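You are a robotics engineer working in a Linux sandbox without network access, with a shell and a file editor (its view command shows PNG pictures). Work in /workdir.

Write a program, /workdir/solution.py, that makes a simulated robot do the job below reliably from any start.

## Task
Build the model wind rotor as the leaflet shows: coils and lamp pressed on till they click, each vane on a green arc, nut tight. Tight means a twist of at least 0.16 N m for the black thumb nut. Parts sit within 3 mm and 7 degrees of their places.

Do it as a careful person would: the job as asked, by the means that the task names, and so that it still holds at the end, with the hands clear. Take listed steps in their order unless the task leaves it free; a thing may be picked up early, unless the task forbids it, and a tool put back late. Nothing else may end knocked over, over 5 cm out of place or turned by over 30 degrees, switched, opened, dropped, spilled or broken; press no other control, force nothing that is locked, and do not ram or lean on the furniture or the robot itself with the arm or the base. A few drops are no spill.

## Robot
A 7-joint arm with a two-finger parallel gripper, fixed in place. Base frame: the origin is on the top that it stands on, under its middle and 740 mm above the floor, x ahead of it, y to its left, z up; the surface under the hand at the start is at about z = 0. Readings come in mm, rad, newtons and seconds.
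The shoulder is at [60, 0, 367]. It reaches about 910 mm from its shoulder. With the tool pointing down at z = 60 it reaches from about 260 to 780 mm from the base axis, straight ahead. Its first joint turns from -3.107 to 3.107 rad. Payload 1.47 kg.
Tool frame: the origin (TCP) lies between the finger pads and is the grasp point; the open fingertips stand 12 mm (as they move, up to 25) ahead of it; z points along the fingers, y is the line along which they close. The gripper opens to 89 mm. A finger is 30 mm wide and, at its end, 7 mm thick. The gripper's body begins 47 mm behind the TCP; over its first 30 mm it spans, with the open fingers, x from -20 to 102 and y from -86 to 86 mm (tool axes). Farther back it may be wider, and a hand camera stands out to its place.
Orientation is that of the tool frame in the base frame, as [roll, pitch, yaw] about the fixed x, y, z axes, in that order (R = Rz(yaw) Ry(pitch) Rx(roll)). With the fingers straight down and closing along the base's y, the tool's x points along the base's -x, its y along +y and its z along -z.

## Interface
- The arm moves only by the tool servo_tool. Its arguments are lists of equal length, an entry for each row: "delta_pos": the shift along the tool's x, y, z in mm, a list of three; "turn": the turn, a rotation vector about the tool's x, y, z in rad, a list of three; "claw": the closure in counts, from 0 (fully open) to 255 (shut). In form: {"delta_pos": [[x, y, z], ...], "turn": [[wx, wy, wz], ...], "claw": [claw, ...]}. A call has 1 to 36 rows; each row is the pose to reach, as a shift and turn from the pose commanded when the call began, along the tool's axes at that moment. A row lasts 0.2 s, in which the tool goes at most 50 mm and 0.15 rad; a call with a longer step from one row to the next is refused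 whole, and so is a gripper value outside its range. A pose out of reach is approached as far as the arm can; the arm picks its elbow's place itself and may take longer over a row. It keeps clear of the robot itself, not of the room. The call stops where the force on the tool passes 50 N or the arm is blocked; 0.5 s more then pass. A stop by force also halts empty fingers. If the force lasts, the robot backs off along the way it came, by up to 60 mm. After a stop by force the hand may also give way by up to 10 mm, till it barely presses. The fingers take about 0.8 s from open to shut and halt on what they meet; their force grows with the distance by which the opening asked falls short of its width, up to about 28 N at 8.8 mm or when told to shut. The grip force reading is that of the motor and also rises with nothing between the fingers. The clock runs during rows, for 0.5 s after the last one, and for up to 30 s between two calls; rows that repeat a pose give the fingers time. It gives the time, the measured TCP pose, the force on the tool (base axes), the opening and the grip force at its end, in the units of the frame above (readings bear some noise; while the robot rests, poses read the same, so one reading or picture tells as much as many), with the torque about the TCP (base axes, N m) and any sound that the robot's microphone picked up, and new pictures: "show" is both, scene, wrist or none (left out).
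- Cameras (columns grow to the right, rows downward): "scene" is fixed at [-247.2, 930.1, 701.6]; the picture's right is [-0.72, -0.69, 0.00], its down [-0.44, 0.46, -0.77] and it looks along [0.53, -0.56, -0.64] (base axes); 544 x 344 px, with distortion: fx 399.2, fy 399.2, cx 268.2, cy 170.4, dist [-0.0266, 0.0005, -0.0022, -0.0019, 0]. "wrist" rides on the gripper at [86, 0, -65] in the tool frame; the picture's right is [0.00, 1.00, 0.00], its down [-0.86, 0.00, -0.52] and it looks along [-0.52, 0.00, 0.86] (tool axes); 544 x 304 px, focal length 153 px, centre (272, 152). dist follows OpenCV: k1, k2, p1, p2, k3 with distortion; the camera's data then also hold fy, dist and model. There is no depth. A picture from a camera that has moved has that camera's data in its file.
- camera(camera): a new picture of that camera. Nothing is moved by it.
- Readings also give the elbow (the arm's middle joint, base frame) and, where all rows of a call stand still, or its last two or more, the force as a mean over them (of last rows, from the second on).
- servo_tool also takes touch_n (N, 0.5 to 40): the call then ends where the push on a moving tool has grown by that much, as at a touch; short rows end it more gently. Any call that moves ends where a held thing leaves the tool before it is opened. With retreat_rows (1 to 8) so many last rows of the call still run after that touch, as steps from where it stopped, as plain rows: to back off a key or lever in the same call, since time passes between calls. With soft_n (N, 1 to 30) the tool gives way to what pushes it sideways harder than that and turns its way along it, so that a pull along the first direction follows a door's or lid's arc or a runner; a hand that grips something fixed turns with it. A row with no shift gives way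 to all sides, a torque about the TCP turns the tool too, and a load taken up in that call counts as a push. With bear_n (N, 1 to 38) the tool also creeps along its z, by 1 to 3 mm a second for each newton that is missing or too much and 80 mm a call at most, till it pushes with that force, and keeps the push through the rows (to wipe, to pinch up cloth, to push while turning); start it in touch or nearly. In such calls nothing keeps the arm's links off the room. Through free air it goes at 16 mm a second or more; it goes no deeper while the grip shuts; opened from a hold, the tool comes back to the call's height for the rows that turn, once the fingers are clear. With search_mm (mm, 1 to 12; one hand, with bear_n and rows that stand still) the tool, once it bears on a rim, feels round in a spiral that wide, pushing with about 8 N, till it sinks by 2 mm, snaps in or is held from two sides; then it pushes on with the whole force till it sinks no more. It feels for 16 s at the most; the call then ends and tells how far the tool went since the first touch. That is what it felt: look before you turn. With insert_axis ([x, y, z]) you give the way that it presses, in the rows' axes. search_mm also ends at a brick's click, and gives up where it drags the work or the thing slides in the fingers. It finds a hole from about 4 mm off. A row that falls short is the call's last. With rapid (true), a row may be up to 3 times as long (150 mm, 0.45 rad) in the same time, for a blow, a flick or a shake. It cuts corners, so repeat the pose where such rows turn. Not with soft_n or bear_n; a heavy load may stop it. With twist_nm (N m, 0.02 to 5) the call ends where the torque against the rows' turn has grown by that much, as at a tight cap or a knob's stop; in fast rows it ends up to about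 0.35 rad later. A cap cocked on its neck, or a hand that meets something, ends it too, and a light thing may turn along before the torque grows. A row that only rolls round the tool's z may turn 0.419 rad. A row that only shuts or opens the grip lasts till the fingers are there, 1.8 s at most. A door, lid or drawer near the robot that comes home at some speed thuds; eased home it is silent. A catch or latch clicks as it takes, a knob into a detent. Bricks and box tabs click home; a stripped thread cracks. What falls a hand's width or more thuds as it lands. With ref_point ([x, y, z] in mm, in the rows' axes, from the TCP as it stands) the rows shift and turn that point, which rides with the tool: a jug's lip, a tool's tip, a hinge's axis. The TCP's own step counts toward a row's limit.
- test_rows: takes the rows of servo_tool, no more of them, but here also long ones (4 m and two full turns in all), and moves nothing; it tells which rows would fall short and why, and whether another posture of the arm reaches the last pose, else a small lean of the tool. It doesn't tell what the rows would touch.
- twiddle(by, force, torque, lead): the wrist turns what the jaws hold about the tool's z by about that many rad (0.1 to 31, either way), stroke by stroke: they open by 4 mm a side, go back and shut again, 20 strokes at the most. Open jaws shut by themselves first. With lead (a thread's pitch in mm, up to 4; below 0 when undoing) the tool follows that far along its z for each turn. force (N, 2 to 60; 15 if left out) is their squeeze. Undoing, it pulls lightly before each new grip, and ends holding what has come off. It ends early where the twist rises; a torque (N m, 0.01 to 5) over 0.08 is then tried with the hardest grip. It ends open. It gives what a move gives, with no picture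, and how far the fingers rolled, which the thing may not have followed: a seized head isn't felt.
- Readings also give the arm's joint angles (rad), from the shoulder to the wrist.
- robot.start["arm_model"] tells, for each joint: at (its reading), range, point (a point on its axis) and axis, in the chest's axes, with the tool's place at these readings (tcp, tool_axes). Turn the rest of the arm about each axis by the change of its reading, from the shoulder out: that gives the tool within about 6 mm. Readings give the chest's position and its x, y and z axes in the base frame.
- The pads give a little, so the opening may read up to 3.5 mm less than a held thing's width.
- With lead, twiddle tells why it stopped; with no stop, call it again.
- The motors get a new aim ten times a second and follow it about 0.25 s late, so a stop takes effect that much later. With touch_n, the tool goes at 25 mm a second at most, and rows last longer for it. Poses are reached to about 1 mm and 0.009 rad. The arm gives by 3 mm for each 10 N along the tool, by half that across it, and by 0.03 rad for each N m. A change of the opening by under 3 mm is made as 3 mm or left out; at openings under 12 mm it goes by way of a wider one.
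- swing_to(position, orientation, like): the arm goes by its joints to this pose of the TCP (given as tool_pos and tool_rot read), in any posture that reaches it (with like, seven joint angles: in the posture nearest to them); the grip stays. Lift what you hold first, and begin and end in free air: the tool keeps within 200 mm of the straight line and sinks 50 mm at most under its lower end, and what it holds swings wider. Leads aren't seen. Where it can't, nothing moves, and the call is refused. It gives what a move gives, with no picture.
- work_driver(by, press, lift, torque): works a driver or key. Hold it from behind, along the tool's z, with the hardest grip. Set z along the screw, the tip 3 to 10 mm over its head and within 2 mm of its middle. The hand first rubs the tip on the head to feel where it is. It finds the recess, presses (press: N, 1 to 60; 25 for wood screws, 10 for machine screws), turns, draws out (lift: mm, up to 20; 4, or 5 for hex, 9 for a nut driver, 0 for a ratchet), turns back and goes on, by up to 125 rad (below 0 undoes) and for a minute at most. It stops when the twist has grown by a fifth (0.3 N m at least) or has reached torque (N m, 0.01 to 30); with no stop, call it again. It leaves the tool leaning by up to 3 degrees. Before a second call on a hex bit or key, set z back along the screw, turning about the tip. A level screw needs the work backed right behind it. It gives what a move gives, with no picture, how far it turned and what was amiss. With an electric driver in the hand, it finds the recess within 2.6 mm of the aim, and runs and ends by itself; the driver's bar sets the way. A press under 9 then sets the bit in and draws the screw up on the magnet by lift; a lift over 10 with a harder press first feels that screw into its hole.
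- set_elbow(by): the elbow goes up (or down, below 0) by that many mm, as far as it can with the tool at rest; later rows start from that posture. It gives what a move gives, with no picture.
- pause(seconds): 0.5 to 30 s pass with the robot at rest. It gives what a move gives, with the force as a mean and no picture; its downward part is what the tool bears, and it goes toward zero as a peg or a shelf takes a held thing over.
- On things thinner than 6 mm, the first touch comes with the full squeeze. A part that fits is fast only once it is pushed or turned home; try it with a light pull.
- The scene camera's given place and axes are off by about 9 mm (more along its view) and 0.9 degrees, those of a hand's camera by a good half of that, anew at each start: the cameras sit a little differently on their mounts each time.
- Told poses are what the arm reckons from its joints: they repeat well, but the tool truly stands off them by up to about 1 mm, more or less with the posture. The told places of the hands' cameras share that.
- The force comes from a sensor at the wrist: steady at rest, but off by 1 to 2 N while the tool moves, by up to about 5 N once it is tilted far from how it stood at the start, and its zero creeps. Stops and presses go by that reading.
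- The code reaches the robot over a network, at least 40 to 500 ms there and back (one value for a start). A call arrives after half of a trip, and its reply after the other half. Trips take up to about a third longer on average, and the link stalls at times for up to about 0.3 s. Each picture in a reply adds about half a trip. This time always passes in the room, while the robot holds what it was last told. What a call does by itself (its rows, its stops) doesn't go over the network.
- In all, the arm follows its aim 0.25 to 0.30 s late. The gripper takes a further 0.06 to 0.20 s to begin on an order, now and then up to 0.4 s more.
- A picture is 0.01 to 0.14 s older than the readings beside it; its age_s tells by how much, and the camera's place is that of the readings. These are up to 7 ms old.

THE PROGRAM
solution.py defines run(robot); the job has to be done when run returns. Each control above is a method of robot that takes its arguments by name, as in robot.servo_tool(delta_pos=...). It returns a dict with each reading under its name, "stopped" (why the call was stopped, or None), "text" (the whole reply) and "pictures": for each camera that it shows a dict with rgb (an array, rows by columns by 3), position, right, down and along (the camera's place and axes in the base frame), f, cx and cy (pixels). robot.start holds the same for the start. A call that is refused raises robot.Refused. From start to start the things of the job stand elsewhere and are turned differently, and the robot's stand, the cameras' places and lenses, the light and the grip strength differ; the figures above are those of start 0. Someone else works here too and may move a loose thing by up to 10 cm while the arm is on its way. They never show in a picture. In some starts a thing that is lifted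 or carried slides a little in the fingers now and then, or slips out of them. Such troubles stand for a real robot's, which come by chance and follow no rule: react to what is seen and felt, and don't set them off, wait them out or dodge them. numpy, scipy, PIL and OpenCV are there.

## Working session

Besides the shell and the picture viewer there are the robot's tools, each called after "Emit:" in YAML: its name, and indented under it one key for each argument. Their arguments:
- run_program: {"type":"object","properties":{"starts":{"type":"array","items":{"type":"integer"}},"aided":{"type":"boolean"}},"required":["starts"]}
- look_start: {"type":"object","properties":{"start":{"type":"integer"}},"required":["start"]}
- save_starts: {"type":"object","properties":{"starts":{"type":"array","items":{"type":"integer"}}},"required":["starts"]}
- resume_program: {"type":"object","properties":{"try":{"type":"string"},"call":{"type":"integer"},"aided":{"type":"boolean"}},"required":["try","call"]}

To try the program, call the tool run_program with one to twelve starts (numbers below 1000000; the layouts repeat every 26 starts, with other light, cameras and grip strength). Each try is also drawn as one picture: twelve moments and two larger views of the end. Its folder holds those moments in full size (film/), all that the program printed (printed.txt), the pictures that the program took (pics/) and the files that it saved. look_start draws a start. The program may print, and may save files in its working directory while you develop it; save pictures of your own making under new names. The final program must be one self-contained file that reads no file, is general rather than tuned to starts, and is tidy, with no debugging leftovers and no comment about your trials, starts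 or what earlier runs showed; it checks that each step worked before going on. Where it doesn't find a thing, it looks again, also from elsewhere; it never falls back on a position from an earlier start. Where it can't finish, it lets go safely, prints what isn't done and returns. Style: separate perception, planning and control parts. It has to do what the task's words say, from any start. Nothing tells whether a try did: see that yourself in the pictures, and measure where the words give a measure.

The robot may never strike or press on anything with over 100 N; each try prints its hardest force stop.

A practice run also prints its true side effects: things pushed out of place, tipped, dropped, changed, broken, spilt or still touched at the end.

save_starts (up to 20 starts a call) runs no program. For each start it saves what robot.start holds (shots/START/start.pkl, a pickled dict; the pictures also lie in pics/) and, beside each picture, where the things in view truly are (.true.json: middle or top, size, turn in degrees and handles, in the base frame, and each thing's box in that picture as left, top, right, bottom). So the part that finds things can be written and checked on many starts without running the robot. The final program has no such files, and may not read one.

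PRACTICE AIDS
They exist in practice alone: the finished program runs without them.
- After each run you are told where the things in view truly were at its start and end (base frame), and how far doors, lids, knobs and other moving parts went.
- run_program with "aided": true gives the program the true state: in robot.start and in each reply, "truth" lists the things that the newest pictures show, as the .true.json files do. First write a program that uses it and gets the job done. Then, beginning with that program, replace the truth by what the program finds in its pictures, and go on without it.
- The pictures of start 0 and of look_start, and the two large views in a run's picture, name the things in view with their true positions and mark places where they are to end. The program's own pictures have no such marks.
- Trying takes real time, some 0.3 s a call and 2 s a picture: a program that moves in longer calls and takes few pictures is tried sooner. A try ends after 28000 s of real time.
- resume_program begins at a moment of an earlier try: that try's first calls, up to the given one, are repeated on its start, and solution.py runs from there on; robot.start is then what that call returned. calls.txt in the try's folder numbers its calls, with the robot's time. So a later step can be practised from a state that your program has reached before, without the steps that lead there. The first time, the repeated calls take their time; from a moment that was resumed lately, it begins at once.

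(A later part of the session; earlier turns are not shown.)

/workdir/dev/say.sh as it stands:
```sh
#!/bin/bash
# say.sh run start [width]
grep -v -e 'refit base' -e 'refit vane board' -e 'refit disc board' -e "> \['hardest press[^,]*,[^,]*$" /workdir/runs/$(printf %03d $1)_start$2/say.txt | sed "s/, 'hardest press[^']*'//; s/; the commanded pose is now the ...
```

```bash
cd /workdir; cat src/f_task.py
```

```text
# ======================================================================================
# The job
# ======================================================================================

SEATS = {BEARING: 22, DISC: 43, WHITE_PLATE: 51, TUBE: 71, GREEN_PLATE: 143, COLLAR: 161, NUT: 170}
ORDER = [LAMP, COIL, BEARING, DISC, WHITE_PLATE, TUBE, VANE, GREEN_PLATE, COLLAR, NUT]
ATTEMPTS, SURE_COST = 12, 1.3
THREAD_START, PITCH, NUT_STROKE, TWIST = 8, 1.25, 2.0, 0.23  # mm above the nut's seat, mm, rad, N m


class Job(Worker):
    """The leaflet's steps."""

    tight = False

    @property
    def base(self):
        return self.scene.all(BASE)[0]

    # ---- finding the parts

    def map_table(self, views, wanted):
        scene = Scene()
        take_stock(views, scene, FURNITURE)
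        if len(scene.all(*FURNITURE)) < len(FURNITURE):
            raise Setback("the base and the boards weren't found")
        vane_board, disc_board = scene.all(VANE_BOARD) + scene.all(DISC_BOARD)
        if vane_board.pose[:3, 0] @ disc_board.pose[:3, 0] < 0:
            disc_board.pose = disc_board.pose @ spin(EZ * math.pi)
        leaflet = find_leaflet(views, scene)
        scene.things += [leaflet, Thing(BACKDROP, leaflet.pose)]
        take_stock(views, scene, wanted)
        self.scene = scene

    def survey(self):
        """Finds everything on the table, and how the camera truly sits on the hand."""
        DBG.tag = 'sweep'  #DBG
        views = [self.view()] + self.sweep()
        take_white(views, [self.scene.stand])
        self.map_table(views, [GREEN_PLATE, WHITE_PLATE])
        marks, screens = self.scene.all(GREEN_PLATE, WHITE_PLATE, BASE), self.scene.all(STAND, LEAFLET)
        fit(marks, views, FLAT, (6, 5, 4, 3, 2), screens, calibrate=True)
        self.map_table(views, KIT)
        DBG.say('stock', self.camera.error, DBG.stock[-8:])  #DBG
        if not self.scene.all(GREEN_PLATE):
            raise Setback("the green plate wasn't found")
        DBG.tag = 'green'  #DBG
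        plate = self.scene.all(GREEN_PLATE)[0]
        close = self.look(plate.top, 110, 1, -20) + self.look(plate.top, 50, 3)
        if not calibrate(plate, best_views(plate, views, screens, 5), close, self.scene.screens(plate)):
            raise Setback("the views of the green plate don't agree")
        DBG.tag = 'base'  #DBG
        self.map_table(views, KIT)
        close = self.look(at_height(self.base.middle, 80), 150, 3)
        fit([self.base], close, FLAT, (5, 4, 3, 2, 1.5), screens)
        face_base(self.base, close)
        if credit(self.base, close, screens) < 0.35:
            raise Setback("the views of the base don't agree")
        for thing in self.scene.all(*KIT):
            self.scene.rest(thing)
        DBG.say('base', place_of(self.base.pose), yaw_of(self.base.pose) / DEG, credit(self.base, close), DBG.error(self.base))  #DBG
        if not any(self.inspect(tube) for tube in self.scene.all(TUBE)):
            self.last_seen[TUBE] = self.scene.all(DISC_BOARD)[0].middle
            self.locate(TUBE, self.on_shaft(TUBE))

    def locate(self, shape, goal):
        """Looks for a missing part: where it was last seen, over the whole table, and closely round the furniture."""
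        places = [self.last_seen[shape]] if shape in self.last_seen else []
        refuted = []
        for place in places + [None] + [thing.middle for thing in self.scene.all(*FURNITURE)]:
            if len(self.scene.all(shape)) + bool(self.load and self.load.shape is shape) >= KIT.count(shape):
                break
            DBG.tag = 'again'  #DBG
            views = self.sweep() if place is None else self.look(at_height(place, 10), 160, 3, 40)
            for thing in candidates(views, self.scene, shape, goal)[:3]:
                if sum(norm(thing.middle - point) < 12 for point in refuted) < 2:
                    self.scene.things.append(thing)
                    if self.inspect(thing):
                        return [thing]
                    refuted.append(thing.middle)
        return self.scene.loose(shape)

    def refresh(self, point):
        """Looks again at what is round a point and in the hand, and corrects what is known of it."""
        scene = self.scene
        DBG.tag = 'refresh'  #DBG
        views = self.look(at_height(point, 10), 160, 2, 40)
        for board in scene.all(VANE_BOARD, DISC_BOARD):
            if apart(board.middle, point) < board.shape.size + 120:
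                self.follow(board, views)
        if apart(self.base.middle, point) < BASE.size + 120 and not self.refit(self.base, self.base, views):
            self.check_base()
        for rotor in scene.built(WHITE_PLATE) or scene.built(DISC):
            if apart(rotor.middle, point) < 190:
                scene.shift(rotor, rotor_turn([rotor] + scene.built(VANE), views, scene.built(TUBE, GREEN_PLATE)))
                self.refit(rotor, rotor, views)
        if self.load:
            self.load.pose = self.load.as_taken
            self.check_load(views, True)
        else:
            self.check_round(point, 150, views)

    def uncover(self, shape):
        """Takes up a vane under which a small part may lie hidden, and tells whether one could be taken."""
        def room_under(vane):
            return vane.middle[2] + 10 * vane.pose[2, 1] - self.scene.floor(vane.middle)

        for vane in sorted(self.scene.loose(VANE), key=room_under, reverse=True):
            if shape.size < 30 and not vane.upright and self.pick_to_move([vane]):
                self.last_seen[shape] = vane.middle
                return True
        return False

    # ---- getting a part into the hand

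    def pick(self, things, grips, goal, most_skew, most_cost=math.inf):
        """Takes whichever of the things is best brought to the goal, and tells whether one could be taken."""
        things = list(things)
        while things:
            options = grasps(self.scene, things, grips, goal, most_skew, most_cost)
            best = next(options, None)
            if not best:
                return False
            thing = best.thing
            if not thing.views:
                if not self.inspect(thing):
                    self.locate(things[0].shape, goal)
                    raise Surprise("a part was not where it had been")
                continue
            same = (grasp for grasp in options if grasp.thing is thing)
            if any(self.take(grasp, goal) for grasp in itertools.chain([best], itertools.islice(same, 4))):
                return True
            things.remove(thing)
        return False

    def fetch(self, shape, goal):
        """Takes up a part for the goal; if it can't be brought there as it lies, it is first stood up or moved."""
        for _ in range(9):
            if self.load and self.load.goal.anchor is goal.anchor:
                return
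            if self.load:
                self.put(self.load.goal)
            things = self.scene.loose(shape) or self.locate(shape, goal)
            if not things:
                if not self.uncover(shape):
                    raise Setback(f"the {shape.name} wasn't found")
            elif not (self.pick(things, GRIPS[shape], goal, 13) or self.pick_to_move(things, goal)
                      or [self.inspect(thing) for thing in things if thing in self.scene.things and not thing.views]
                      or self.make_room(things)):
                break
        raise Setback(f"the {shape.name} can't be taken")

    def pick_to_move(self, things, goal=None):
        """Takes one of the things to move it, with a sure grip if there is one, and tells whether one could be taken."""
        return any(self.pick(*detour, most_cost) for most_cost in (SURE_COST, math.inf) for detour in detours(self.scene, things, goal))

    def make_room(self, things):
        """Takes up a neighbour of the things to put it aside, or slides one of them; tells whether that could be done."""
        gaps = {other: min(thing.gap(other, 70) for thing in things) for other in self.scene.loose(*KIT) if other not in things}
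        low = [thing for thing in things if thing.top[2] - thing.points[:, 2].min() < 45 and not self.scene.covers(thing)]
        return (any(self.pick_to_move([other]) for other in sorted(gaps, key=gaps.get) if gaps[other] < 70)
                or any(self.pull(thing) for thing in sorted(low, key=lambda thing: remoteness(thing.middle))))

    def set_down(self, failures=0):
        """Stands the load on a free place; failing that, lays it there or lets it go as low as it gets."""
        held = Thing(self.load.shape, self.arm.pose @ self.load.pose)
        ways = detours(self.scene, [held, Thing(held.shape, lying_poses(held.shape)[0])])
        for _, _, goal, _ in itertools.islice(ways, failures, None):
            if any(goal.ranked(self.scene, self.load, self.arm.holds + PLAY)):
                return self.put(goal)
        spot = place_of(free_spots(self.scene, held.middle)[0])
        any(self.go(pose) for pose in itertools.islice(viewpoints(spot, 110, 0, self.arm.joints), 5))
        self.arm.feel(shifted(self.arm.aim, -EZ * self.arm.aim[2, 3]), 3)
        return self.release(self.arm.pose @ self.load.pose)

    def recover(self, setback, failures):
        """Gets the hand free after a setback, and finds out how things stand."""
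        arm, spot = self.arm, place_of(self.arm.pose)
        dropped = self.load if not arm.holds else None
        if dropped:
            self.load, self.last_seen[dropped.shape] = None, spot
            arm.open_to(GRIPS[dropped.shape][0].width + PLAY)
        elif not isinstance(setback, Surprise):
            self.scene.mishaps.append(arm.pose)
        self.back_off()
        self.refresh(spot)
        if self.load and failures > 1:
            self.set_down(failures - 2 + (self.load.grip in CHORD_GRIPS))
        if dropped:
            self.locate(dropped.shape, dropped.goal)

    # ---- the steps

    def clear_site(self):
        """Moves aside the parts that could no longer be taken once the rotor stands."""
        if self.load:
            self.set_down()
        for thing in self.scene.loose(TUBE, VANE, COLLAR, NUT):
            later = Scene()
            later.things = self.scene.all(TABLE, STAND, BACKDROP, *FURNITURE) + [Thing(ROTOR, self.base.pose)]
            if apart(thing.middle, self.base.middle) < 260 and thing in self.scene.things:
                if not any(any(grasps(later, *detour)) for detour in detours(later, [thing])) and self.pick_to_move([thing]):
                    self.put(self.load.goal)

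    def install(self, shape, goal):
        """Brings a part to the goal, unless one has come down there already, and returns it."""
        for thing in self.scene.loose(shape) if not self.load else ():
            if goal.seat_of(thing) is not None and (thing.views or self.inspect(thing)) and goal.seat_of(thing) is not None:
                return thing
        self.fetch(shape, goal)
        return self.put(goal)

    def goal_for(self, shape):
        if shape in (LAMP, COIL):
            return self.on_pin(([LAMP_PIN] + COIL_PINS)[len(self.scene.built(LAMP, COIL))])
        return self.on_arcs() if shape is VANE else self.on_shaft(shape)

    def on_pin(self, pin):
        return Goal(self.base, [make_pose(pin) @ turn for turn in turns(24)], PIN_TOP - BASE_TOP, 6)

    def on_shaft(self, shape):
        below = {WHITE_PLATE: DISC, GREEN_PLATE: WHITE_PLATE, COLLAR: GREEN_PLATE, NUT: GREEN_PLATE}.get(shape)
        anchor = self.scene.built(below)[0] if below else self.base
        seats = [make_pose(EZ * (SEATS[shape] - anchor.pose[2, 3])) @ turn for turn in turns(4 if shape in (WHITE_PLATE, GREEN_PLATE) else 24)]
        return Goal(anchor, seats, SHAFT_TOP - SEATS[shape], 15 if shape is BEARING else 0)

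    def on_arcs(self):
        plate = self.scene.built(WHITE_PLATE)[0]
        seats = [turn @ make_pose((SLOT, 0, PLATE + VANE_END)) for turn in turns(4)]
        free = [seat for seat in seats if all(apart(place_of(plate.pose @ seat), vane.middle) > 20 for vane in self.scene.built(VANE))]
        return Goal(plate, free, PIN_LENGTH)

    def review(self, part, goal):
        """Looks where the goal's anchor is now, with the part that was put on it, and returns the views."""
        seat = inverse(goal.anchor.pose) @ part.pose
        views = self.check_base()
        self.refit(goal.anchor, goal.anchor, views)
        part.pose = goal.anchor.pose @ seat
        return views

    def clip_on(self, shape, goal):
        part = self.install(shape, goal)
        if not self.arm.clicks:
            self.review(part, goal)
            self.press(part)
        part.carrier, self.arm.clicks = goal.anchor, 0

    def stack(self, shape, goal):
        """Puts a part on the rotor, and looks whether it has come to sit in its place."""
        part, scene = self.install(shape, goal), self.scene
        views, others = self.review(part, goal), scene.screens(part)
        seen = Thing(shape, part.pose)
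        fit([seen], views, [0.5, 0.5, 10, 1e-4, 1e-4, 0.5], (5, 4, 3, 2, 1.5), others)
        DBG.note(thing=seen.pose, shape=shape.name)  #DBG
        DBG.say('review', credit(seen, views, others), seen.middle - part.middle, wrap(yaw_of(seen.pose) - yaw_of(part.pose)) / DEG, DBG.error(part))  #DBG
        if credit(seen, views, others) < 0.3 or goal.seat_of(seen) is None:
            part.pose, part.views = seen.pose, []
            raise Setback(f"the {shape.name} doesn't sit in its place")
        part.pose, part.carrier = make_pose(at_height(place_of(seen.pose), goal.seat_of(seen)[2, 3]), seen.pose), goal.anchor
        if shape is VANE:
            self.check_round(self.base.middle, 80, views, part)

    def start_nut(self, shape, goal):
        """Turns the nut onto its thread under a light press, and tries it with a light pull."""
        arm = self.arm
        self.fetch(shape, goal)
        target = self.bring(goal)
        for share in 0.5, 1:
            arm.roll(share * (-NUT_STROKE - arm.joints[6]))
        self.hover(make_pose(place_of(target), arm.pose @ self.load.pose), goal.rise + 4)
        self.enter(target, THREAD_START, 3.5)
        for _ in range(2):
            arm.roll(NUT_STROKE, bear_n=5, twist_nm=0.15)
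        pose = arm.pose @ self.load.pose
        arm.feel(shifted(arm.pose, EZ * 5), 3, 8)
        DBG.say('started', place_of(pose) - place_of(target), self.height_over(target), arm.force, arm.joints[6])  #DBG
        if self.height_over(pose) > 2.5:
            raise Setback("the nut didn't take the thread")
        self.release(pose, 0).carrier = goal.anchor

    def tighten(self):
        """Spins the nut down till it takes the twist."""
        arm, nut, grip = self.arm, self.scene.built(NUT)[0], GRIPS[NUT][0]
        arm.claw = None
        arm.open_to(grip.width + PLAY)
        options = sorted(all_grasps(nut, [grip], 0), key=lambda grasp: difference(arm.pose, grasp.pose)[1])
        grasp = next((grasp for grasp in options if posture(grasp.pose) is not None and self.go(grasp.above(25))), None)
        if not grasp or not arm.feel(grasp.pose, 3):
            raise Setback("the fingers didn't get round the nut")
        for _ in range(6):
            arm.act("twiddle", by=13, force=15, torque=TWIST, lead=PITCH)
            stop, rolled = arm.reply["stopped"] or "", arm.reply["fingers rolled"]
            way = max(0, nut.pose[2, 3] - SEATS[NUT] - PITCH * rolled / (2 * math.pi))
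            nut.pose = flat_pose(at_height(nut.middle, SEATS[NUT] + way))
            DBG.say('twiddled', way, place_of(arm.pose @ inverse(grip.pose)), arm.force, arm.opening)  #DBG
            self.tight = "torque asked" in stop and way < 3
            if self.tight:
                return self.rise_from(nut)
            if stop or not arm.feel(make_pose(place_of(grasp.pose), arm.pose), 3):
                break
        raise Setback("the nut didn't run down its thread and get tight")

    def turn_rotor(self, goal):
        """Turns the rotor by one of its vanes, if the free arcs are hard to reach as it stands."""
        arm, disc = self.arm, self.scene.built(DISC)[0]
        for grasp, angle in itertools.islice(turnings(self.scene, goal), 5):
            if self.seize(grasp):
                start = arm.pose
                arm.follow([turned(start, EZ * part, disc.middle) for part in np.linspace(0, angle, 13)[1:]], 25, touch_n=8)
                DBG.say('turned', angle / DEG, rotvec(arm.pose @ inverse(start))[2] / DEG, arm.force)  #DBG
                self.scene.shift(disc, turned(np.eye(4), EZ * rotvec(arm.pose @ inverse(start))[2], disc.middle))
                arm.open_to(grasp.opening)
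                self.rise_from(grasp.thing)
                self.refresh(disc.middle)
                return

    def lacking(self):
        """The parts that are still to be built in, in the leaflet's order."""
        return [shape for shape in ORDER for _ in range(KIT.count(shape) - len(self.scene.built(shape)))]

    def add_next(self):
        shape = self.lacking()[0]
        if shape is VANE and not self.load:
            self.turn_rotor(self.on_arcs())
        {LAMP: self.clip_on, COIL: self.clip_on, NUT: self.start_nut}.get(shape, self.stack)(shape, self.goal_for(shape))

    def build(self):
        if DBG.restore(self): self.survey = self.clear_site = lambda: 0  #DBG
        DBG.checkpoint(self, -1, 'survey')  #DBG
        self.persist(self.survey)
        DBG.checkpoint(self, 0, 'clear')  #DBG
        self.persist(self.clear_site)
        if DBG.trial: return DBG.trial(self)  #DBG
        for _ in range(2 * len(KIT)):
            if self.lacking():
                DBG.checkpoint(self, 17 - len(self.lacking()), self.lacking()[0].name)  #DBG
                self.persist(self.add_next)
        if not self.lacking():
            self.persist(self.tighten)

    def withdraw(self):
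        """Puts down what the hand still holds, and raises it."""
        if self.load:
            self.set_down()
        if not any(self.go(arm_chain(high_posture(self.arm.joints, radius))[1]) for radius in (300, 380, 460)):
            self.back_off()

    def persist(self, work):
        """Does a piece of work, and tries again after setbacks."""
        setback, failures = None, 0
        for _ in range(ATTEMPTS):
            try:
                if setback and self.scene.all(BASE):
                    self.recover(setback, failures)
                work()
                self.scene.mishaps.clear()
                return
            except (Setback, self.arm.robot.Refused) as error:
                DBG.say('SETBACK', error)  #DBG
                setback, failures = error, failures + 1 if self.arm.holds else 0
        raise Setback(setback)


def run(robot):
    job = Job(robot)
    for work in job.build, functools.partial(job.persist, job.withdraw):
        try:
            work()
        except Setback as setback:
            print("Giving up:", setback)
        finally: DBG.checkpoint(job, 17, 'end'); DBG.save()  #DBG
    lacking = ", ".join(shape.name for shape in job.lacking())
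    print(f"Not built in: {lacking}." if lacking else "The rotor is built." if job.tight else "The nut isn't tight.")
```

```bash
cd /workdir; cat src/e_worker.py
```

```text
MOST_MOVE, MOST_DRAG = 110, 60  # how far someone else may move a thing, and the hand a board
LOOKALIKES = {COIL: NUT, NUT: COIL, LAMP: BEARING, BEARING: LAMP}


class Load(Thing):
    """A part in the hand, posed in the tool's frame, with its grip and the goal it was taken for."""

    def __init__(self, shape, pose, grip, goal):
        super().__init__(shape, pose)
        self.as_taken, self.grip, self.goal = pose, grip, goal


class Worker:
    """The skills that the job is made of: going, looking, taking and putting."""

    def __init__(self, robot):
        self.arm, self.scene = Arm(robot), Scene()
        self.load, self.last_seen = None, {}
        self.camera = Camera(robot.start["pictures"]["wrist"], self.arm.pose) if not DBG.resume else None

    # ---- going

    def glide(self, goal):
        """Goes straight to the pose, feeling its way where the room is tight."""
        arm = self.arm
        way = steps(arm.aim, goal, 15, 0.1) if max(np.divide(difference(arm.aim, goal), (1, 0.01))) > 1 else []
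        speed = 40 if goal[2, 3] < arm.aim[2, 3] - 10 else 120
        for roomy, poses in itertools.groupby(way, lambda pose: self.scene.is_free([pose], arm.opening, self.load, 14)):
            *_, last = poses
            if not (arm.follow([last], speed) if roomy else arm.feel(last, 7)):
                DBG.say('STOPPED', roomy, place_of(arm.pose), arm.pose[:3, 0], arm.pose[:3, 2], place_of(goal), arm.force, DBG.nearest(self.scene, arm.pose, arm.opening, self.load))  #DBG
                raise Setback("the arm was stopped on its way")

    def go(self, goal, may_unwind=True):
        """Goes to the pose, and tells whether there was a way."""
        arm = self.arm
        shift, turn = difference(arm.aim, goal)
        way = steps(arm.aim, goal, 15, 0.1)
        if shift < 100 and turn < 0.7 and self.scene.is_free(way, arm.opening, self.load, 6) and arm.reaches(way):
            self.glide(goal)
            return True
        route = self.scene.route(arm.aim, goal, arm.opening, self.load)
        if route is None:
            DBG.say('no route', place_of(goal), DBG.why(self.scene, arm.aim, goal, arm.opening, self.load))  #DBG
            return False
        way_out, legs, (corner, _) = route
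        for pose in way_out:
            self.glide(pose)
        if may_unwind and self.unwind():
            return self.go(goal, False)
        if not all(arm.cross(leg) for leg in legs) or not arm.reaches([corner, goal]):
            return False
        self.glide(corner)
        self.glide(goal)
        return True

    def unwind(self):
        """Brings the elbow up again if the arm has swung it aside, and tells whether it had."""
        arm = self.arm
        usual = posture(arm.aim)
        if usual is None or abs(arm.joints - usual)[2:5].max() < 1.2:
            return False
        for way_out in self.scene.exits(arm.aim, arm.opening, self.load)[:3]:
            if arm.reaches(list(way_out)):
                self.glide(way_out[1])
        DBG.say('UNWIND', arm.joints, usual, len(self.scene.way_back(arm.joints, arm.opening, self.load)))  #DBG
        for joints in self.scene.way_back(arm.joints, arm.opening, self.load)[1::2]:
            with contextlib.suppress(arm.robot.Refused):
                arm.swing(arm_chain(joints)[1], joints)
                DBG.say('unwound', arm.joints)  #DBG
        return True

    def back_off(self):
        """Goes back the way the tool came, till it has some room."""
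        arm = self.arm
        for pose in [shifted(arm.pose, EZ * 12)] + arm.trail[::-1] + [make_pose(at_height(place_of(arm.trail[0]), CEILING), arm.trail[0])]:
            if pose[2, 3] > arm.pose[2, 3] - 1:
                arm.feel(pose, 12)
                if self.scene.is_free([arm.pose], arm.opening, self.load, 6):
                    return

    # ---- looking

    def view(self):
        return View(self.camera, self.arm.picture(), self.arm.opening)

    def held_in(self, views):
        return [Thing(self.load.shape, view.tool @ self.load.pose) for view in views if self.load]

    def look(self, point, height, count, offset=45):
        """Views of the point from different sides."""
        views = []
        for least in [80 * DEG] * count + [25 * DEG] * count:
            for pose in viewpoints(point, height, offset, self.arm.joints) if len(views) < count else ():
                if (all(difference(pose, view.tool)[1] > least for view in views)
                        and self.scene.is_free([pose], self.arm.opening, self.load, ROUTE_MARGIN + 2) and self.go(pose)):
                    views.append(self.view())
                    break
        if not views and point[2] + height < 270:
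            return self.look(point, height + 50, count, offset)
        if not views:
            raise Setback("there is no place to look from")
        return views

    def sweep(self):
        """Views of the whole table from high up."""
        arm, views = self.arm, []
        side, here = math.copysign(math.pi / 2, -arm.joints[6]), azimuth(place_of(arm.pose) - SHOULDER)

        def post(angle):
            return tool_down(at_height(SHOULDER + heading(angle) * (420 if angle > 1.4 else 380), 290), angle + side)

        if arm.pose[2, 3] > 250 and not self.scene.all(BASE):
            arm.cross([post(here)])
        for angle in np.arange(100, -126, -25)[::1 if here > -0.2 else -1] * DEG:
            if self.go(post(angle)):
                views.append(self.view())
        return views

    def forget(self, thing):
        self.scene.things.remove(thing)
        self.last_seen[thing.shape] = thing.middle

    def inspect(self, thing):
        """Looks closely at a loose thing, corrects what is known of it, and tells whether it is what it seemed."""
        scene, supposed = self.scene, thing.shape
        DBG.tag = 'inspect'  #DBG
        views, others = self.look(thing.top - EZ * 6, 60, 2), scene.screens(thing)
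        for board in scene.all(VANE_BOARD, DISC_BOARD):
            if thing.gap(board, 30) < 30:
                self.refit(board, board, views)
        standing = thing.pose if thing.upright else make_pose(at_height(thing.middle, scene.floor(thing.middle)))
        guesses = [thing, Thing(LOOKALIKES[supposed], standing)] if supposed in LOOKALIKES else [thing]
        score, seen = max((close_fit(guess, views, others) for guess in guesses), key=lambda found: found[0])
        DBG.say('inspect', thing.shape.name, '->', seen.shape.name, score, seen.middle, seen.middle - thing.middle, 'level' if seen.level else '', DBG.error(seen))  #DBG
        DBG.note(thing=seen.pose, shape=seen.shape.name)  #DBG
        if score < 0.33 or norm(seen.middle - thing.middle) > 40:
            self.forget(thing)
            return False
        thing.shape, thing.pose, thing.views, thing.credit = seen.shape, seen.pose, views, score
        if seen.shape is not supposed and len(scene.all(seen.shape)) > KIT.count(seen.shape):
            surplus = min(scene.loose(seen.shape), key=lambda other: (other.credit, apart(other.middle, thing.middle)))
            surplus.shape, surplus.views, surplus.credit = supposed, [], 0.0
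            if surplus is thing:
                scene.things.remove(thing)
                return False
        scene.rest(thing)
        self.check_round(thing.middle, 90, views, thing)
        return seen.shape is supposed

    def check_round(self, point, radius, views, spared=None):
        """Corrects the poses of the loose parts and the vanes round a point, and finds vanes that have moved."""
        scene = self.scene
        for thing in scene.loose(*GRIPS) + scene.built(VANE):
            others = scene.screens(thing)
            clear = [view for view in views if view.shows(thing.points, others).mean() > 0.6]
            if clear and thing is not spared and apart(thing.middle, point) < radius:
                score, seen = settle(thing.shape, [thing.pose], clear, FLAT if thing.level else FREE, others)
                if score < .5 or norm(seen.middle - thing.middle) > 3: DBG.say('round', thing.shape.name, len(clear), score, seen.middle - thing.middle, DBG.error(seen))  #DBG
                thing.views = []
                if score < 0.25 or thing.shape is VANE and not thing.upright and (score < 0.4 or norm(seen.middle - thing.middle) > 7):
                    self.forget(thing)
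                elif len(clear) > 1 and score > 0.45 and not thing.carrier:
                    thing.pose = seen.pose
                    scene.rest(thing)
        take_stock(views, scene, 4 * [VANE])

    def refit(self, thing, mark, views):
        """Follows a thing that may have been nudged, by the edges of a mark on it; tells whether the mark is seen."""
        others = self.scene.screens(thing) + self.held_in(views)
        seen = Thing(mark.shape, mark.pose)
        fit([seen], views, FLAT * [0.2, 0.2, 1, 1, 1, 0.02 if mark.shape is VANE_HOLES else 0.2], (6, 4, 3, 2, 1.5), others)
        score = credit(seen, views, others)
        DBG.say('refit', mark.shape.name, credit(mark, views, others), score, seen.middle - mark.middle, wrap(yaw_of(seen.pose) - yaw_of(mark.pose)) / DEG, DBG.error(seen))  #DBG
        if score > max(0.45, credit(mark, views, others) + 0.04 * min(3, norm(seen.middle - mark.middle))):
            self.scene.shift(thing, seen.pose @ inverse(mark.pose))
        return score > 0.33

    def follow(self, thing, views):
        """Follows the base or a board that may have been slid; tells whether it is seen."""
        riders = self.scene.built(*KIT) if thing.shape is BASE else []
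        motion = track([thing] + riders, views, MOST_MOVE if thing.shape is BASE else MOST_DRAG)
        if motion is not None:
            self.scene.drag(thing, motion)
        return self.refit(thing, thing, views)

    def check_base(self):
        """Looks where the base is now, and returns the views."""
        base = self.scene.all(BASE)[0]
        DBG.tag = 'review'  #DBG
        for height, count in (140, 2), (210, 3), (150, 3):
            views, before = self.look(at_height(base.middle, 80), height, count), base.middle
            if self.follow(base, views) and apart(base.middle, before) < 10:
                return views
        raise Setback("the base isn't where it was")

    # ---- taking and putting

    def seize(self, grasp):
        """Shuts the fingers on a thing, and tells whether the arm could get there."""
        arm, thing, grip, others = self.arm, grasp.thing, grasp.grip, self.scene.screens(grasp.thing)
        arm.open_to(grasp.opening)
        if not self.go(grasp.above(45)) or not arm.reaches([grasp.pose]):
            return False
        DBG.tag = 'pre'  #DBG
        view = self.view()
        fit([thing], thing.views + [view], FLAT if thing.level else FREE, (3, 2, 1.5), others)
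        DBG.say('pre', agreement(thing, view, others), DBG.error(thing), arm.joints, 'cost', grasp.cost, grip.cost)  #DBG
        DBG.note(thing=thing.pose, shape=thing.shape.name)  #DBG
        if agreement(thing, view, others) < 0.2 and view.shows(thing.points, others).mean() > 0.5:
            thing.views = []
            raise Surprise(f"the {thing.shape.name} is no longer where it was")
        pose = grasp.pose
        arm.trim(grasp.above(40))
        if not (arm.feel(grasp.above(4), 3) and arm.feel(grasp.above(0 if thing.upright else -2), 3, 8)):
            DBG.say('touched', place_of(arm.pose) - place_of(pose), arm.force)  #DBG
            if arm.pose[2, 3] - pose[2, 3] > 3.5:
                raise Setback(f"the fingers met something on their way to the {thing.shape.name}")
            arm.move(shifted(arm.pose, EZ * 0.7))
        off = inverse(arm.pose) @ pose
        grasp.held = make_pose(place_of(off) * [1, 0, 1], rotation(rotvec(off) * EY)) @ inverse(grip.pose)
        arm.open_to(0)
        DBG.say('gripped', arm.opening, place_of(off), arm.force)  #DBG
        if not grip.width - 4.5 < arm.opening < grasp.opening - PLAY + 2.5:
            arm.open_to(max(grasp.opening, arm.opening + PLAY))
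            raise Setback(f"the fingers missed the {thing.shape.name}")
        return True

    def take(self, grasp, goal):
        """Takes a thing up, and tells whether the arm could get there."""
        if not self.seize(grasp):
            return False
        self.scene.things.remove(grasp.thing)
        for neighbour in self.scene.screens(grasp.thing):
            neighbour.views = []
        self.load, self.arm.holds = Load(grasp.thing.shape, grasp.held, grasp.grip, goal), grasp.grip.width
        self.lift()
        return True

    def lift(self):
        """Raises the load till it is clear of what it lay on or sat round."""
        arm = self.arm
        ends = column(arm.aim, range(25, 200, 10))
        end = next((pose for pose in ends if self.scene.room(Thing(self.load.shape, pose @ self.load.pose), 4) >= 4), ends[0])
        if not arm.feel(end, 15):
            raise Setback(f"the {self.load.shape.name} didn't come up")

    def check_load(self, views, may_tip):
        """Corrects the load's pose if the views show that it has slid in the fingers."""
        others = self.scene.screens(self.held_in(views)[0])
        self.load.pose = held_pose(self.load, views, others, may_tip and self.load.shape.size > 30)

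    def bring(self, goal):
        """Carries the load to just above where it meets the goal, and returns the pose at which it is to end."""
        arm, anchor = self.arm, goal.anchor
        for _, seat in itertools.islice(goal.ranked(self.scene, self.load, arm.holds + PLAY), 6):
            end = anchor.pose @ seat @ inverse(self.load.pose)
            if self.go(shifted(end, EZ * (goal.rise + 10))):
                DBG.tag = 'over'  #DBG
                view = self.view()
                self.check_load([view], self.load.grip not in TOP_GRIPS)  # a vane that hangs straight down doesn't tip
                if anchor.shape is VANE_BOARD:
                    self.refit(anchor, Thing(VANE_HOLES, anchor.pose @ seat), [view])
                elif anchor.shape is not TABLE and not self.refit(anchor, anchor, [view]) and len(self.scene.mishaps) < 2:
                    raise Setback(f"the {anchor.shape.name} isn't where it was")
                descent = column(anchor.pose @ seat @ inverse(self.load.pose), np.linspace(goal.rise, goal.drop, 6))
                if self.scene.is_free(descent, arm.opening, None, 0.1) and arm.reaches(descent):
                    self.hover(anchor.pose @ seat, goal.rise + 4)
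                    return anchor.pose @ seat
                DBG.say('descent not free', [DBG.nearest(self.scene, p, arm.opening) for p in descent])  #DBG
        raise Setback(f"there is no way to the {self.load.shape.name}'s place")

    def hover(self, target, height):
        self.arm.trim(shifted(target, EZ * height) @ inverse(self.load.pose))

    def height_over(self, target):
        return (self.arm.pose @ self.load.pose)[2, 3] - target[2, 3]

    def sink(self, target, height, force, speed=25):
        """Lowers the load to that high above the target, and tells whether it got there untouched."""
        arm = self.arm
        free = arm.feel(shifted(arm.aim, EZ * (height - self.height_over(target))), force, speed)
        DBG.say('sink', height, free, place_of(arm.pose @ self.load.pose) - place_of(target), arm.force)  #DBG
        return free

    def enter(self, target, height, leeway, twists=(0, 0)):
        """Lowers the load to that height, give or take the leeway; where it is held up, feels for the way."""
        for twist in twists:
            if twist:
                self.hover(target @ spin(EZ * twist * DEG), self.height_over(target) + 3)
            before = math.inf
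            while self.height_over(target) < before - 6:
                before = self.height_over(target)
                self.sink(target, height - 1.5, 3)
                if self.height_over(target) > height + leeway:
                    self.arm.search(6, 4)
                    DBG.say('search', place_of(self.arm.pose @ self.load.pose) - place_of(target), self.arm.force)  #DBG
                if self.height_over(target) <= height + leeway:
                    return
        raise Setback(f"the {self.load.shape.name} didn't go on")

    def plug(self, target, offsets):
        """Sets the load down at one offset after another; returns how many it took till the pins went home, else 0."""
        def probe(offset):
            if heights:
                self.arm.feel(shifted(self.arm.aim, EZ * (PIN_LENGTH + 2)), 8)
                self.hover(target @ offset, self.height_over(target))
            for force in 3, 7:
                if self.height_over(target) > 1.2:
                    self.sink(target, -2, force, 8)
            return self.height_over(target)

        heights = []
        for offset in offsets:
            heights.append(probe(offset))
            home = max(2.4, np.median(heights) - 3.8 if len(heights) > 2 else 0)
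            if heights[-1] < home or min(heights) < home and probe(offsets[np.argmin(heights)]) < home:
                return len(heights)
        return 0

    def plant(self, target):
        """Sets a vane's pins into their holes; held by its posts, it may tip on the way, which only a look tells."""
        from_top = self.load.grip in TOP_GRIPS
        probes = self.plug(target, TOP_PROBES if from_top else CHORD_PROBES)
        if not probes:
            raise Setback("the vane's pins didn't find their holes")
        DBG.tag = 'seated'  #DBG
        if probes > 1 and not from_top and settle(VANE, [target], [self.view()], [2, 2, 0.3, 0.002, 0.002, 0.02], reach=3)[0] < 0.4:
            raise Setback("the vane doesn't stand in its holder")

    def release(self, pose, ease=0.8):
        """Lets go of the load, which is to come to rest at this pose, and rises clear of it."""
        arm, thing = self.arm, Thing(self.load.shape, pose)
        arm.send([shifted(arm.pose, EZ * ease)])
        opening, arm.holds, self.load = arm.holds + PLAY, 0, None
        self.scene.things.append(thing)
        arm.open_to(opening)
        self.rise_from(thing)
        return thing

    def rise_from(self, thing):
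        arm = self.arm
        tips = carry(arm.pose, [(x, 0, finger_tip(arm.opening)) for x in (15, -15)])[:, 2].min()
        if not arm.feel(shifted(arm.aim, EZ * max(10, thing.top[2] - tips + 10)), 7):
            raise Setback("the fingers caught on something")

    def put(self, goal):
        """Puts the load on one of the goal's seats, and returns it as a thing of the scene."""
        target, shape = self.bring(goal), self.load.shape
        if goal.anchor is self.scene.table:
            self.sink(target, -8, 3)
        elif shape is WHITE_PLATE:
            self.enter(target, 25, 8)
            self.hover(target, self.height_over(target))
            self.enter(target, 0, 6, (0, 1.5, -1.5, 3, -3))
        elif shape is GREEN_PLATE:
            self.enter(target, PIN_LENGTH + 6, 4)
            on_shaft = make_pose(at_height(place_of(self.arm.pose @ self.load.pose), target[2, 3]), target)
            if not self.plug(on_shaft, PLATE_PROBES):
                raise Setback("the green plate didn't go on the vanes' pins")
        elif shape is VANE:
            self.plant(target)
        else:
            self.enter(target, goal.drop, 2.7 if goal.rise < 20 else 7)
        return self.release(target)

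    def pull(self, thing):
        """Slides a thing to a handier place under the shut fingers, and tells whether there was a way to."""
        arm = self.arm
        for pose, shift in pulls(self.scene, thing):
            arm.open_to(0)
            if self.go(shifted(pose, EZ * 15)) and arm.reaches([pose, shifted(pose, shift)]):
                DBG.say('pull', place_of(pose), pose[:3, 2], shift)  #DBG
                arm.feel(shifted(pose, -EZ * 22), 3)
                start = shifted(arm.pose, -EZ * 2)
                arm.send([start])
                DBG.say('pressing', place_of(arm.pose) - place_of(pose), arm.force)  #DBG
                arm.feel(shifted(start, shift), 15)
                DBG.say('pulled', place_of(arm.pose) - place_of(pose), arm.force)  #DBG
                thing.pose, thing.views = shifted(thing.pose, at_height(place_of(arm.pose) - place_of(start), 0)), []
                self.rise_from(thing)
                return True
        return False

    def press(self, thing):
        """Presses the thing down with shut fingers till it clicks."""
        arm, top = self.arm, shifted(thing.pose, EZ * (thing.shape.height + 2))
        poses = [(finger.cost, top @ turn @ finger.pose) for finger in PRESSING for turn in turns(24)]
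        options = best_first(poses, lambda pose: 0.3 * difference(arm.pose, pose)[1] + effort(self.scene, column(pose, (-3, 15)), 0, [thing]))
        arm.open_to(0)
        for pose in itertools.islice(options, 6):
            if self.go(shifted(pose, EZ * 8)) and arm.reaches([shifted(pose, -EZ * 15)]):
                break
        else:
            raise Setback(f"there is no way to press the {thing.shape.name}")
        arm.trim(shifted(pose, EZ * 4))
        rest = arm.force
        arm.feel(shifted(pose, -EZ * 5), 3)
        while not arm.clicks and arm.force[2] - rest[2] < 42 and arm.pose[2, 3] > pose[2, 3] - 6:
            sideways = 0.7 * (place_of(pose) - place_of(arm.pose)) + 0.1 * (arm.force - rest)
            if not arm.send([shifted(arm.aim, at_height(sideways, -1.5))]):
                break
        DBG.say('press', place_of(arm.pose) - place_of(pose), arm.force - rest, pose[2, 2])  #DBG
        arm.move(shifted(pose, EZ * 15), 50)
        if not arm.clicks:
            raise Setback(f"the {thing.shape.name} didn't click")
```

```bash
cd /workdir; dev/sum.sh 26 | cut -c1-1400; cat dev/f.sh; cat dev/sum.sh
```

```text
== 100: [-1@0] [0@110] [1@110] 256 lamp didn't click; [2@348] [3@434] [4@526] 559 a part was not where it had been; [5@641] [6@725] [7@796] [8@872] [9@945] [10@1005] [11@1133] [12@1232] [13@1394] 1425 fingers missed vane; [14@1573] [15@1637] [16@1679] [17@1933] [17@1936] 
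== 101: [-1@0] [0@114] [1@174] [2@256] [3@342] [4@427] [5@505] [6@579] [7@638] [8@702] [9@755] 778 a part slipped out of fingers; [10@890] [11@1002] [12@1102] [13@1197] 1317 a part slipped out of fingers; 1351 vane can't be taken; 1376 vane can't be taken; 1410 vane can't be taken; 1432 vane can't be taken; 1468 vane can't be taken; 1494 vane can't be taken; 1530 vane can't be taken; 1556 vane can't be taken; 1592 vane can't be taken; 1619 vane can't be taken; 1657 vane can't be taken; [17@1657] [17@1668] 
== 102: [-1@0] [0@113] [1@113] [2@202] [3@275] [4@351] [5@446] [6@529] [7@600] [8@663] 685 a part slipped out of fingers; [9@757] [10@845] 929 a part slipped out of fingers; 969 a part slipped out of fingers; [11@1073] [12@1187] [13@1304] 1427 a part slipped out of fingers; [14@1542] [15@1614] [16@1675] [17@1885] [17@1887] 
== 104: [-1@0] [0@103] [1@103] [2@185] [3@250] [4@322] [5@402] [6@478] [7@551] [8@607] [9@673] [10@724] [11@819] 850 fingers missed vane; 1040 vane doesn't stand in its holder; [12@1121] 1276 vane can't be taken; 1528 vane can't be taken; [13@1637] 1786 vane can't be taken; [14@1914] [15@1964] [16@2014] [17@2215] [17@2218] 
== 86: [-1@0] [0@132] [1@132] [2@216] [3@296] [4@373] [5@449] [6@522] [7@591] [8@648] [9@697] [10@756] [11@855] 983 a part was not where it had been; [12@1075] 1158 fingers missed vane; 1230 vane doesn't stand in its holder; [13@1326] [14@1438] 1471 a part slipped out of fingers; 1804 green plate wasn't found; 1982 green plate wasn't found; 2242 vane's pins didn't find their holes; [17@2339] 
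== 94: [-1@0] [0@115] [1@115] [2@204] [3@295] [4@390] [5@483] [6@563] [7@635] [8@709] [9@782] [10@862] [11@1010] [12@1138] [13@1277] [14@1385] 1467 green plate didn't go on vanes' pins; 1558 green plate didn't go on vanes' pins; 1591 a part slipped out of fingers; 1952 green plate wasn't found; 2122 green plate wasn't found; [17@2292] 
== 95: [-1@0] 23 base and boards weren't found; 51 base and boards weren't found; 77 base and boards weren't found; 104 base and boards weren't found; 131 base and boards weren't found; [0@248] [1@248] 291 a part was not where it had been; [2@390] [3@479] [4@582] [5@666] 695 a part slipped out of fingers; [6@791] [7@869] [8@926] 983 there is no place to look from; [9@1052] [10@1124] [11@1240] [12@1357] [13@1474] [14@1575] 1656 green plate didn't go on vanes' pins; [15@1706] [16@1756] [17@2016] [17@2018] 
== 99: [-1@0] [0@108] [1@108] [2@212] [3@294] [4@359] [5@440] [6@516] [7@587] [8@649] [9@700] [10@760] [11@850] [12@940] [13@1038] [14@1135] [15@1197] [16@1254] [17@1468] [17@1470] 
#!/bin/bash
# f.sh run start t0 t1 [width]
/workdir/dev/say.sh $1 $2 ${5:-170} | awk -v a=$3 -v b=$4 '$1>=a && $1<=b' | grep -v -e "> \['stopped: touch" | awk '$3=="sink"{n++; last=$0; next} {if(n){print last " x" n; n=0} print} END{if(n)print last " x" n}'
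#!/bin/bash
# sum.sh run : setbacks of all starts
for d in /workdir/runs/$(printf %03d $1)_start*; do echo -n "== ${d##*start}: "; grep -E "SETBACK|=====" $d/say.txt | cut -c1-80 | awk '{t=int($1); if($3=="=====") printf "[%s@%d] ",$4,t; else {$1=$2=$3=""; printf "%d%s; ",t,$0}}' | sed 's/   */ /g; s/ the / /g'; echo; done
```

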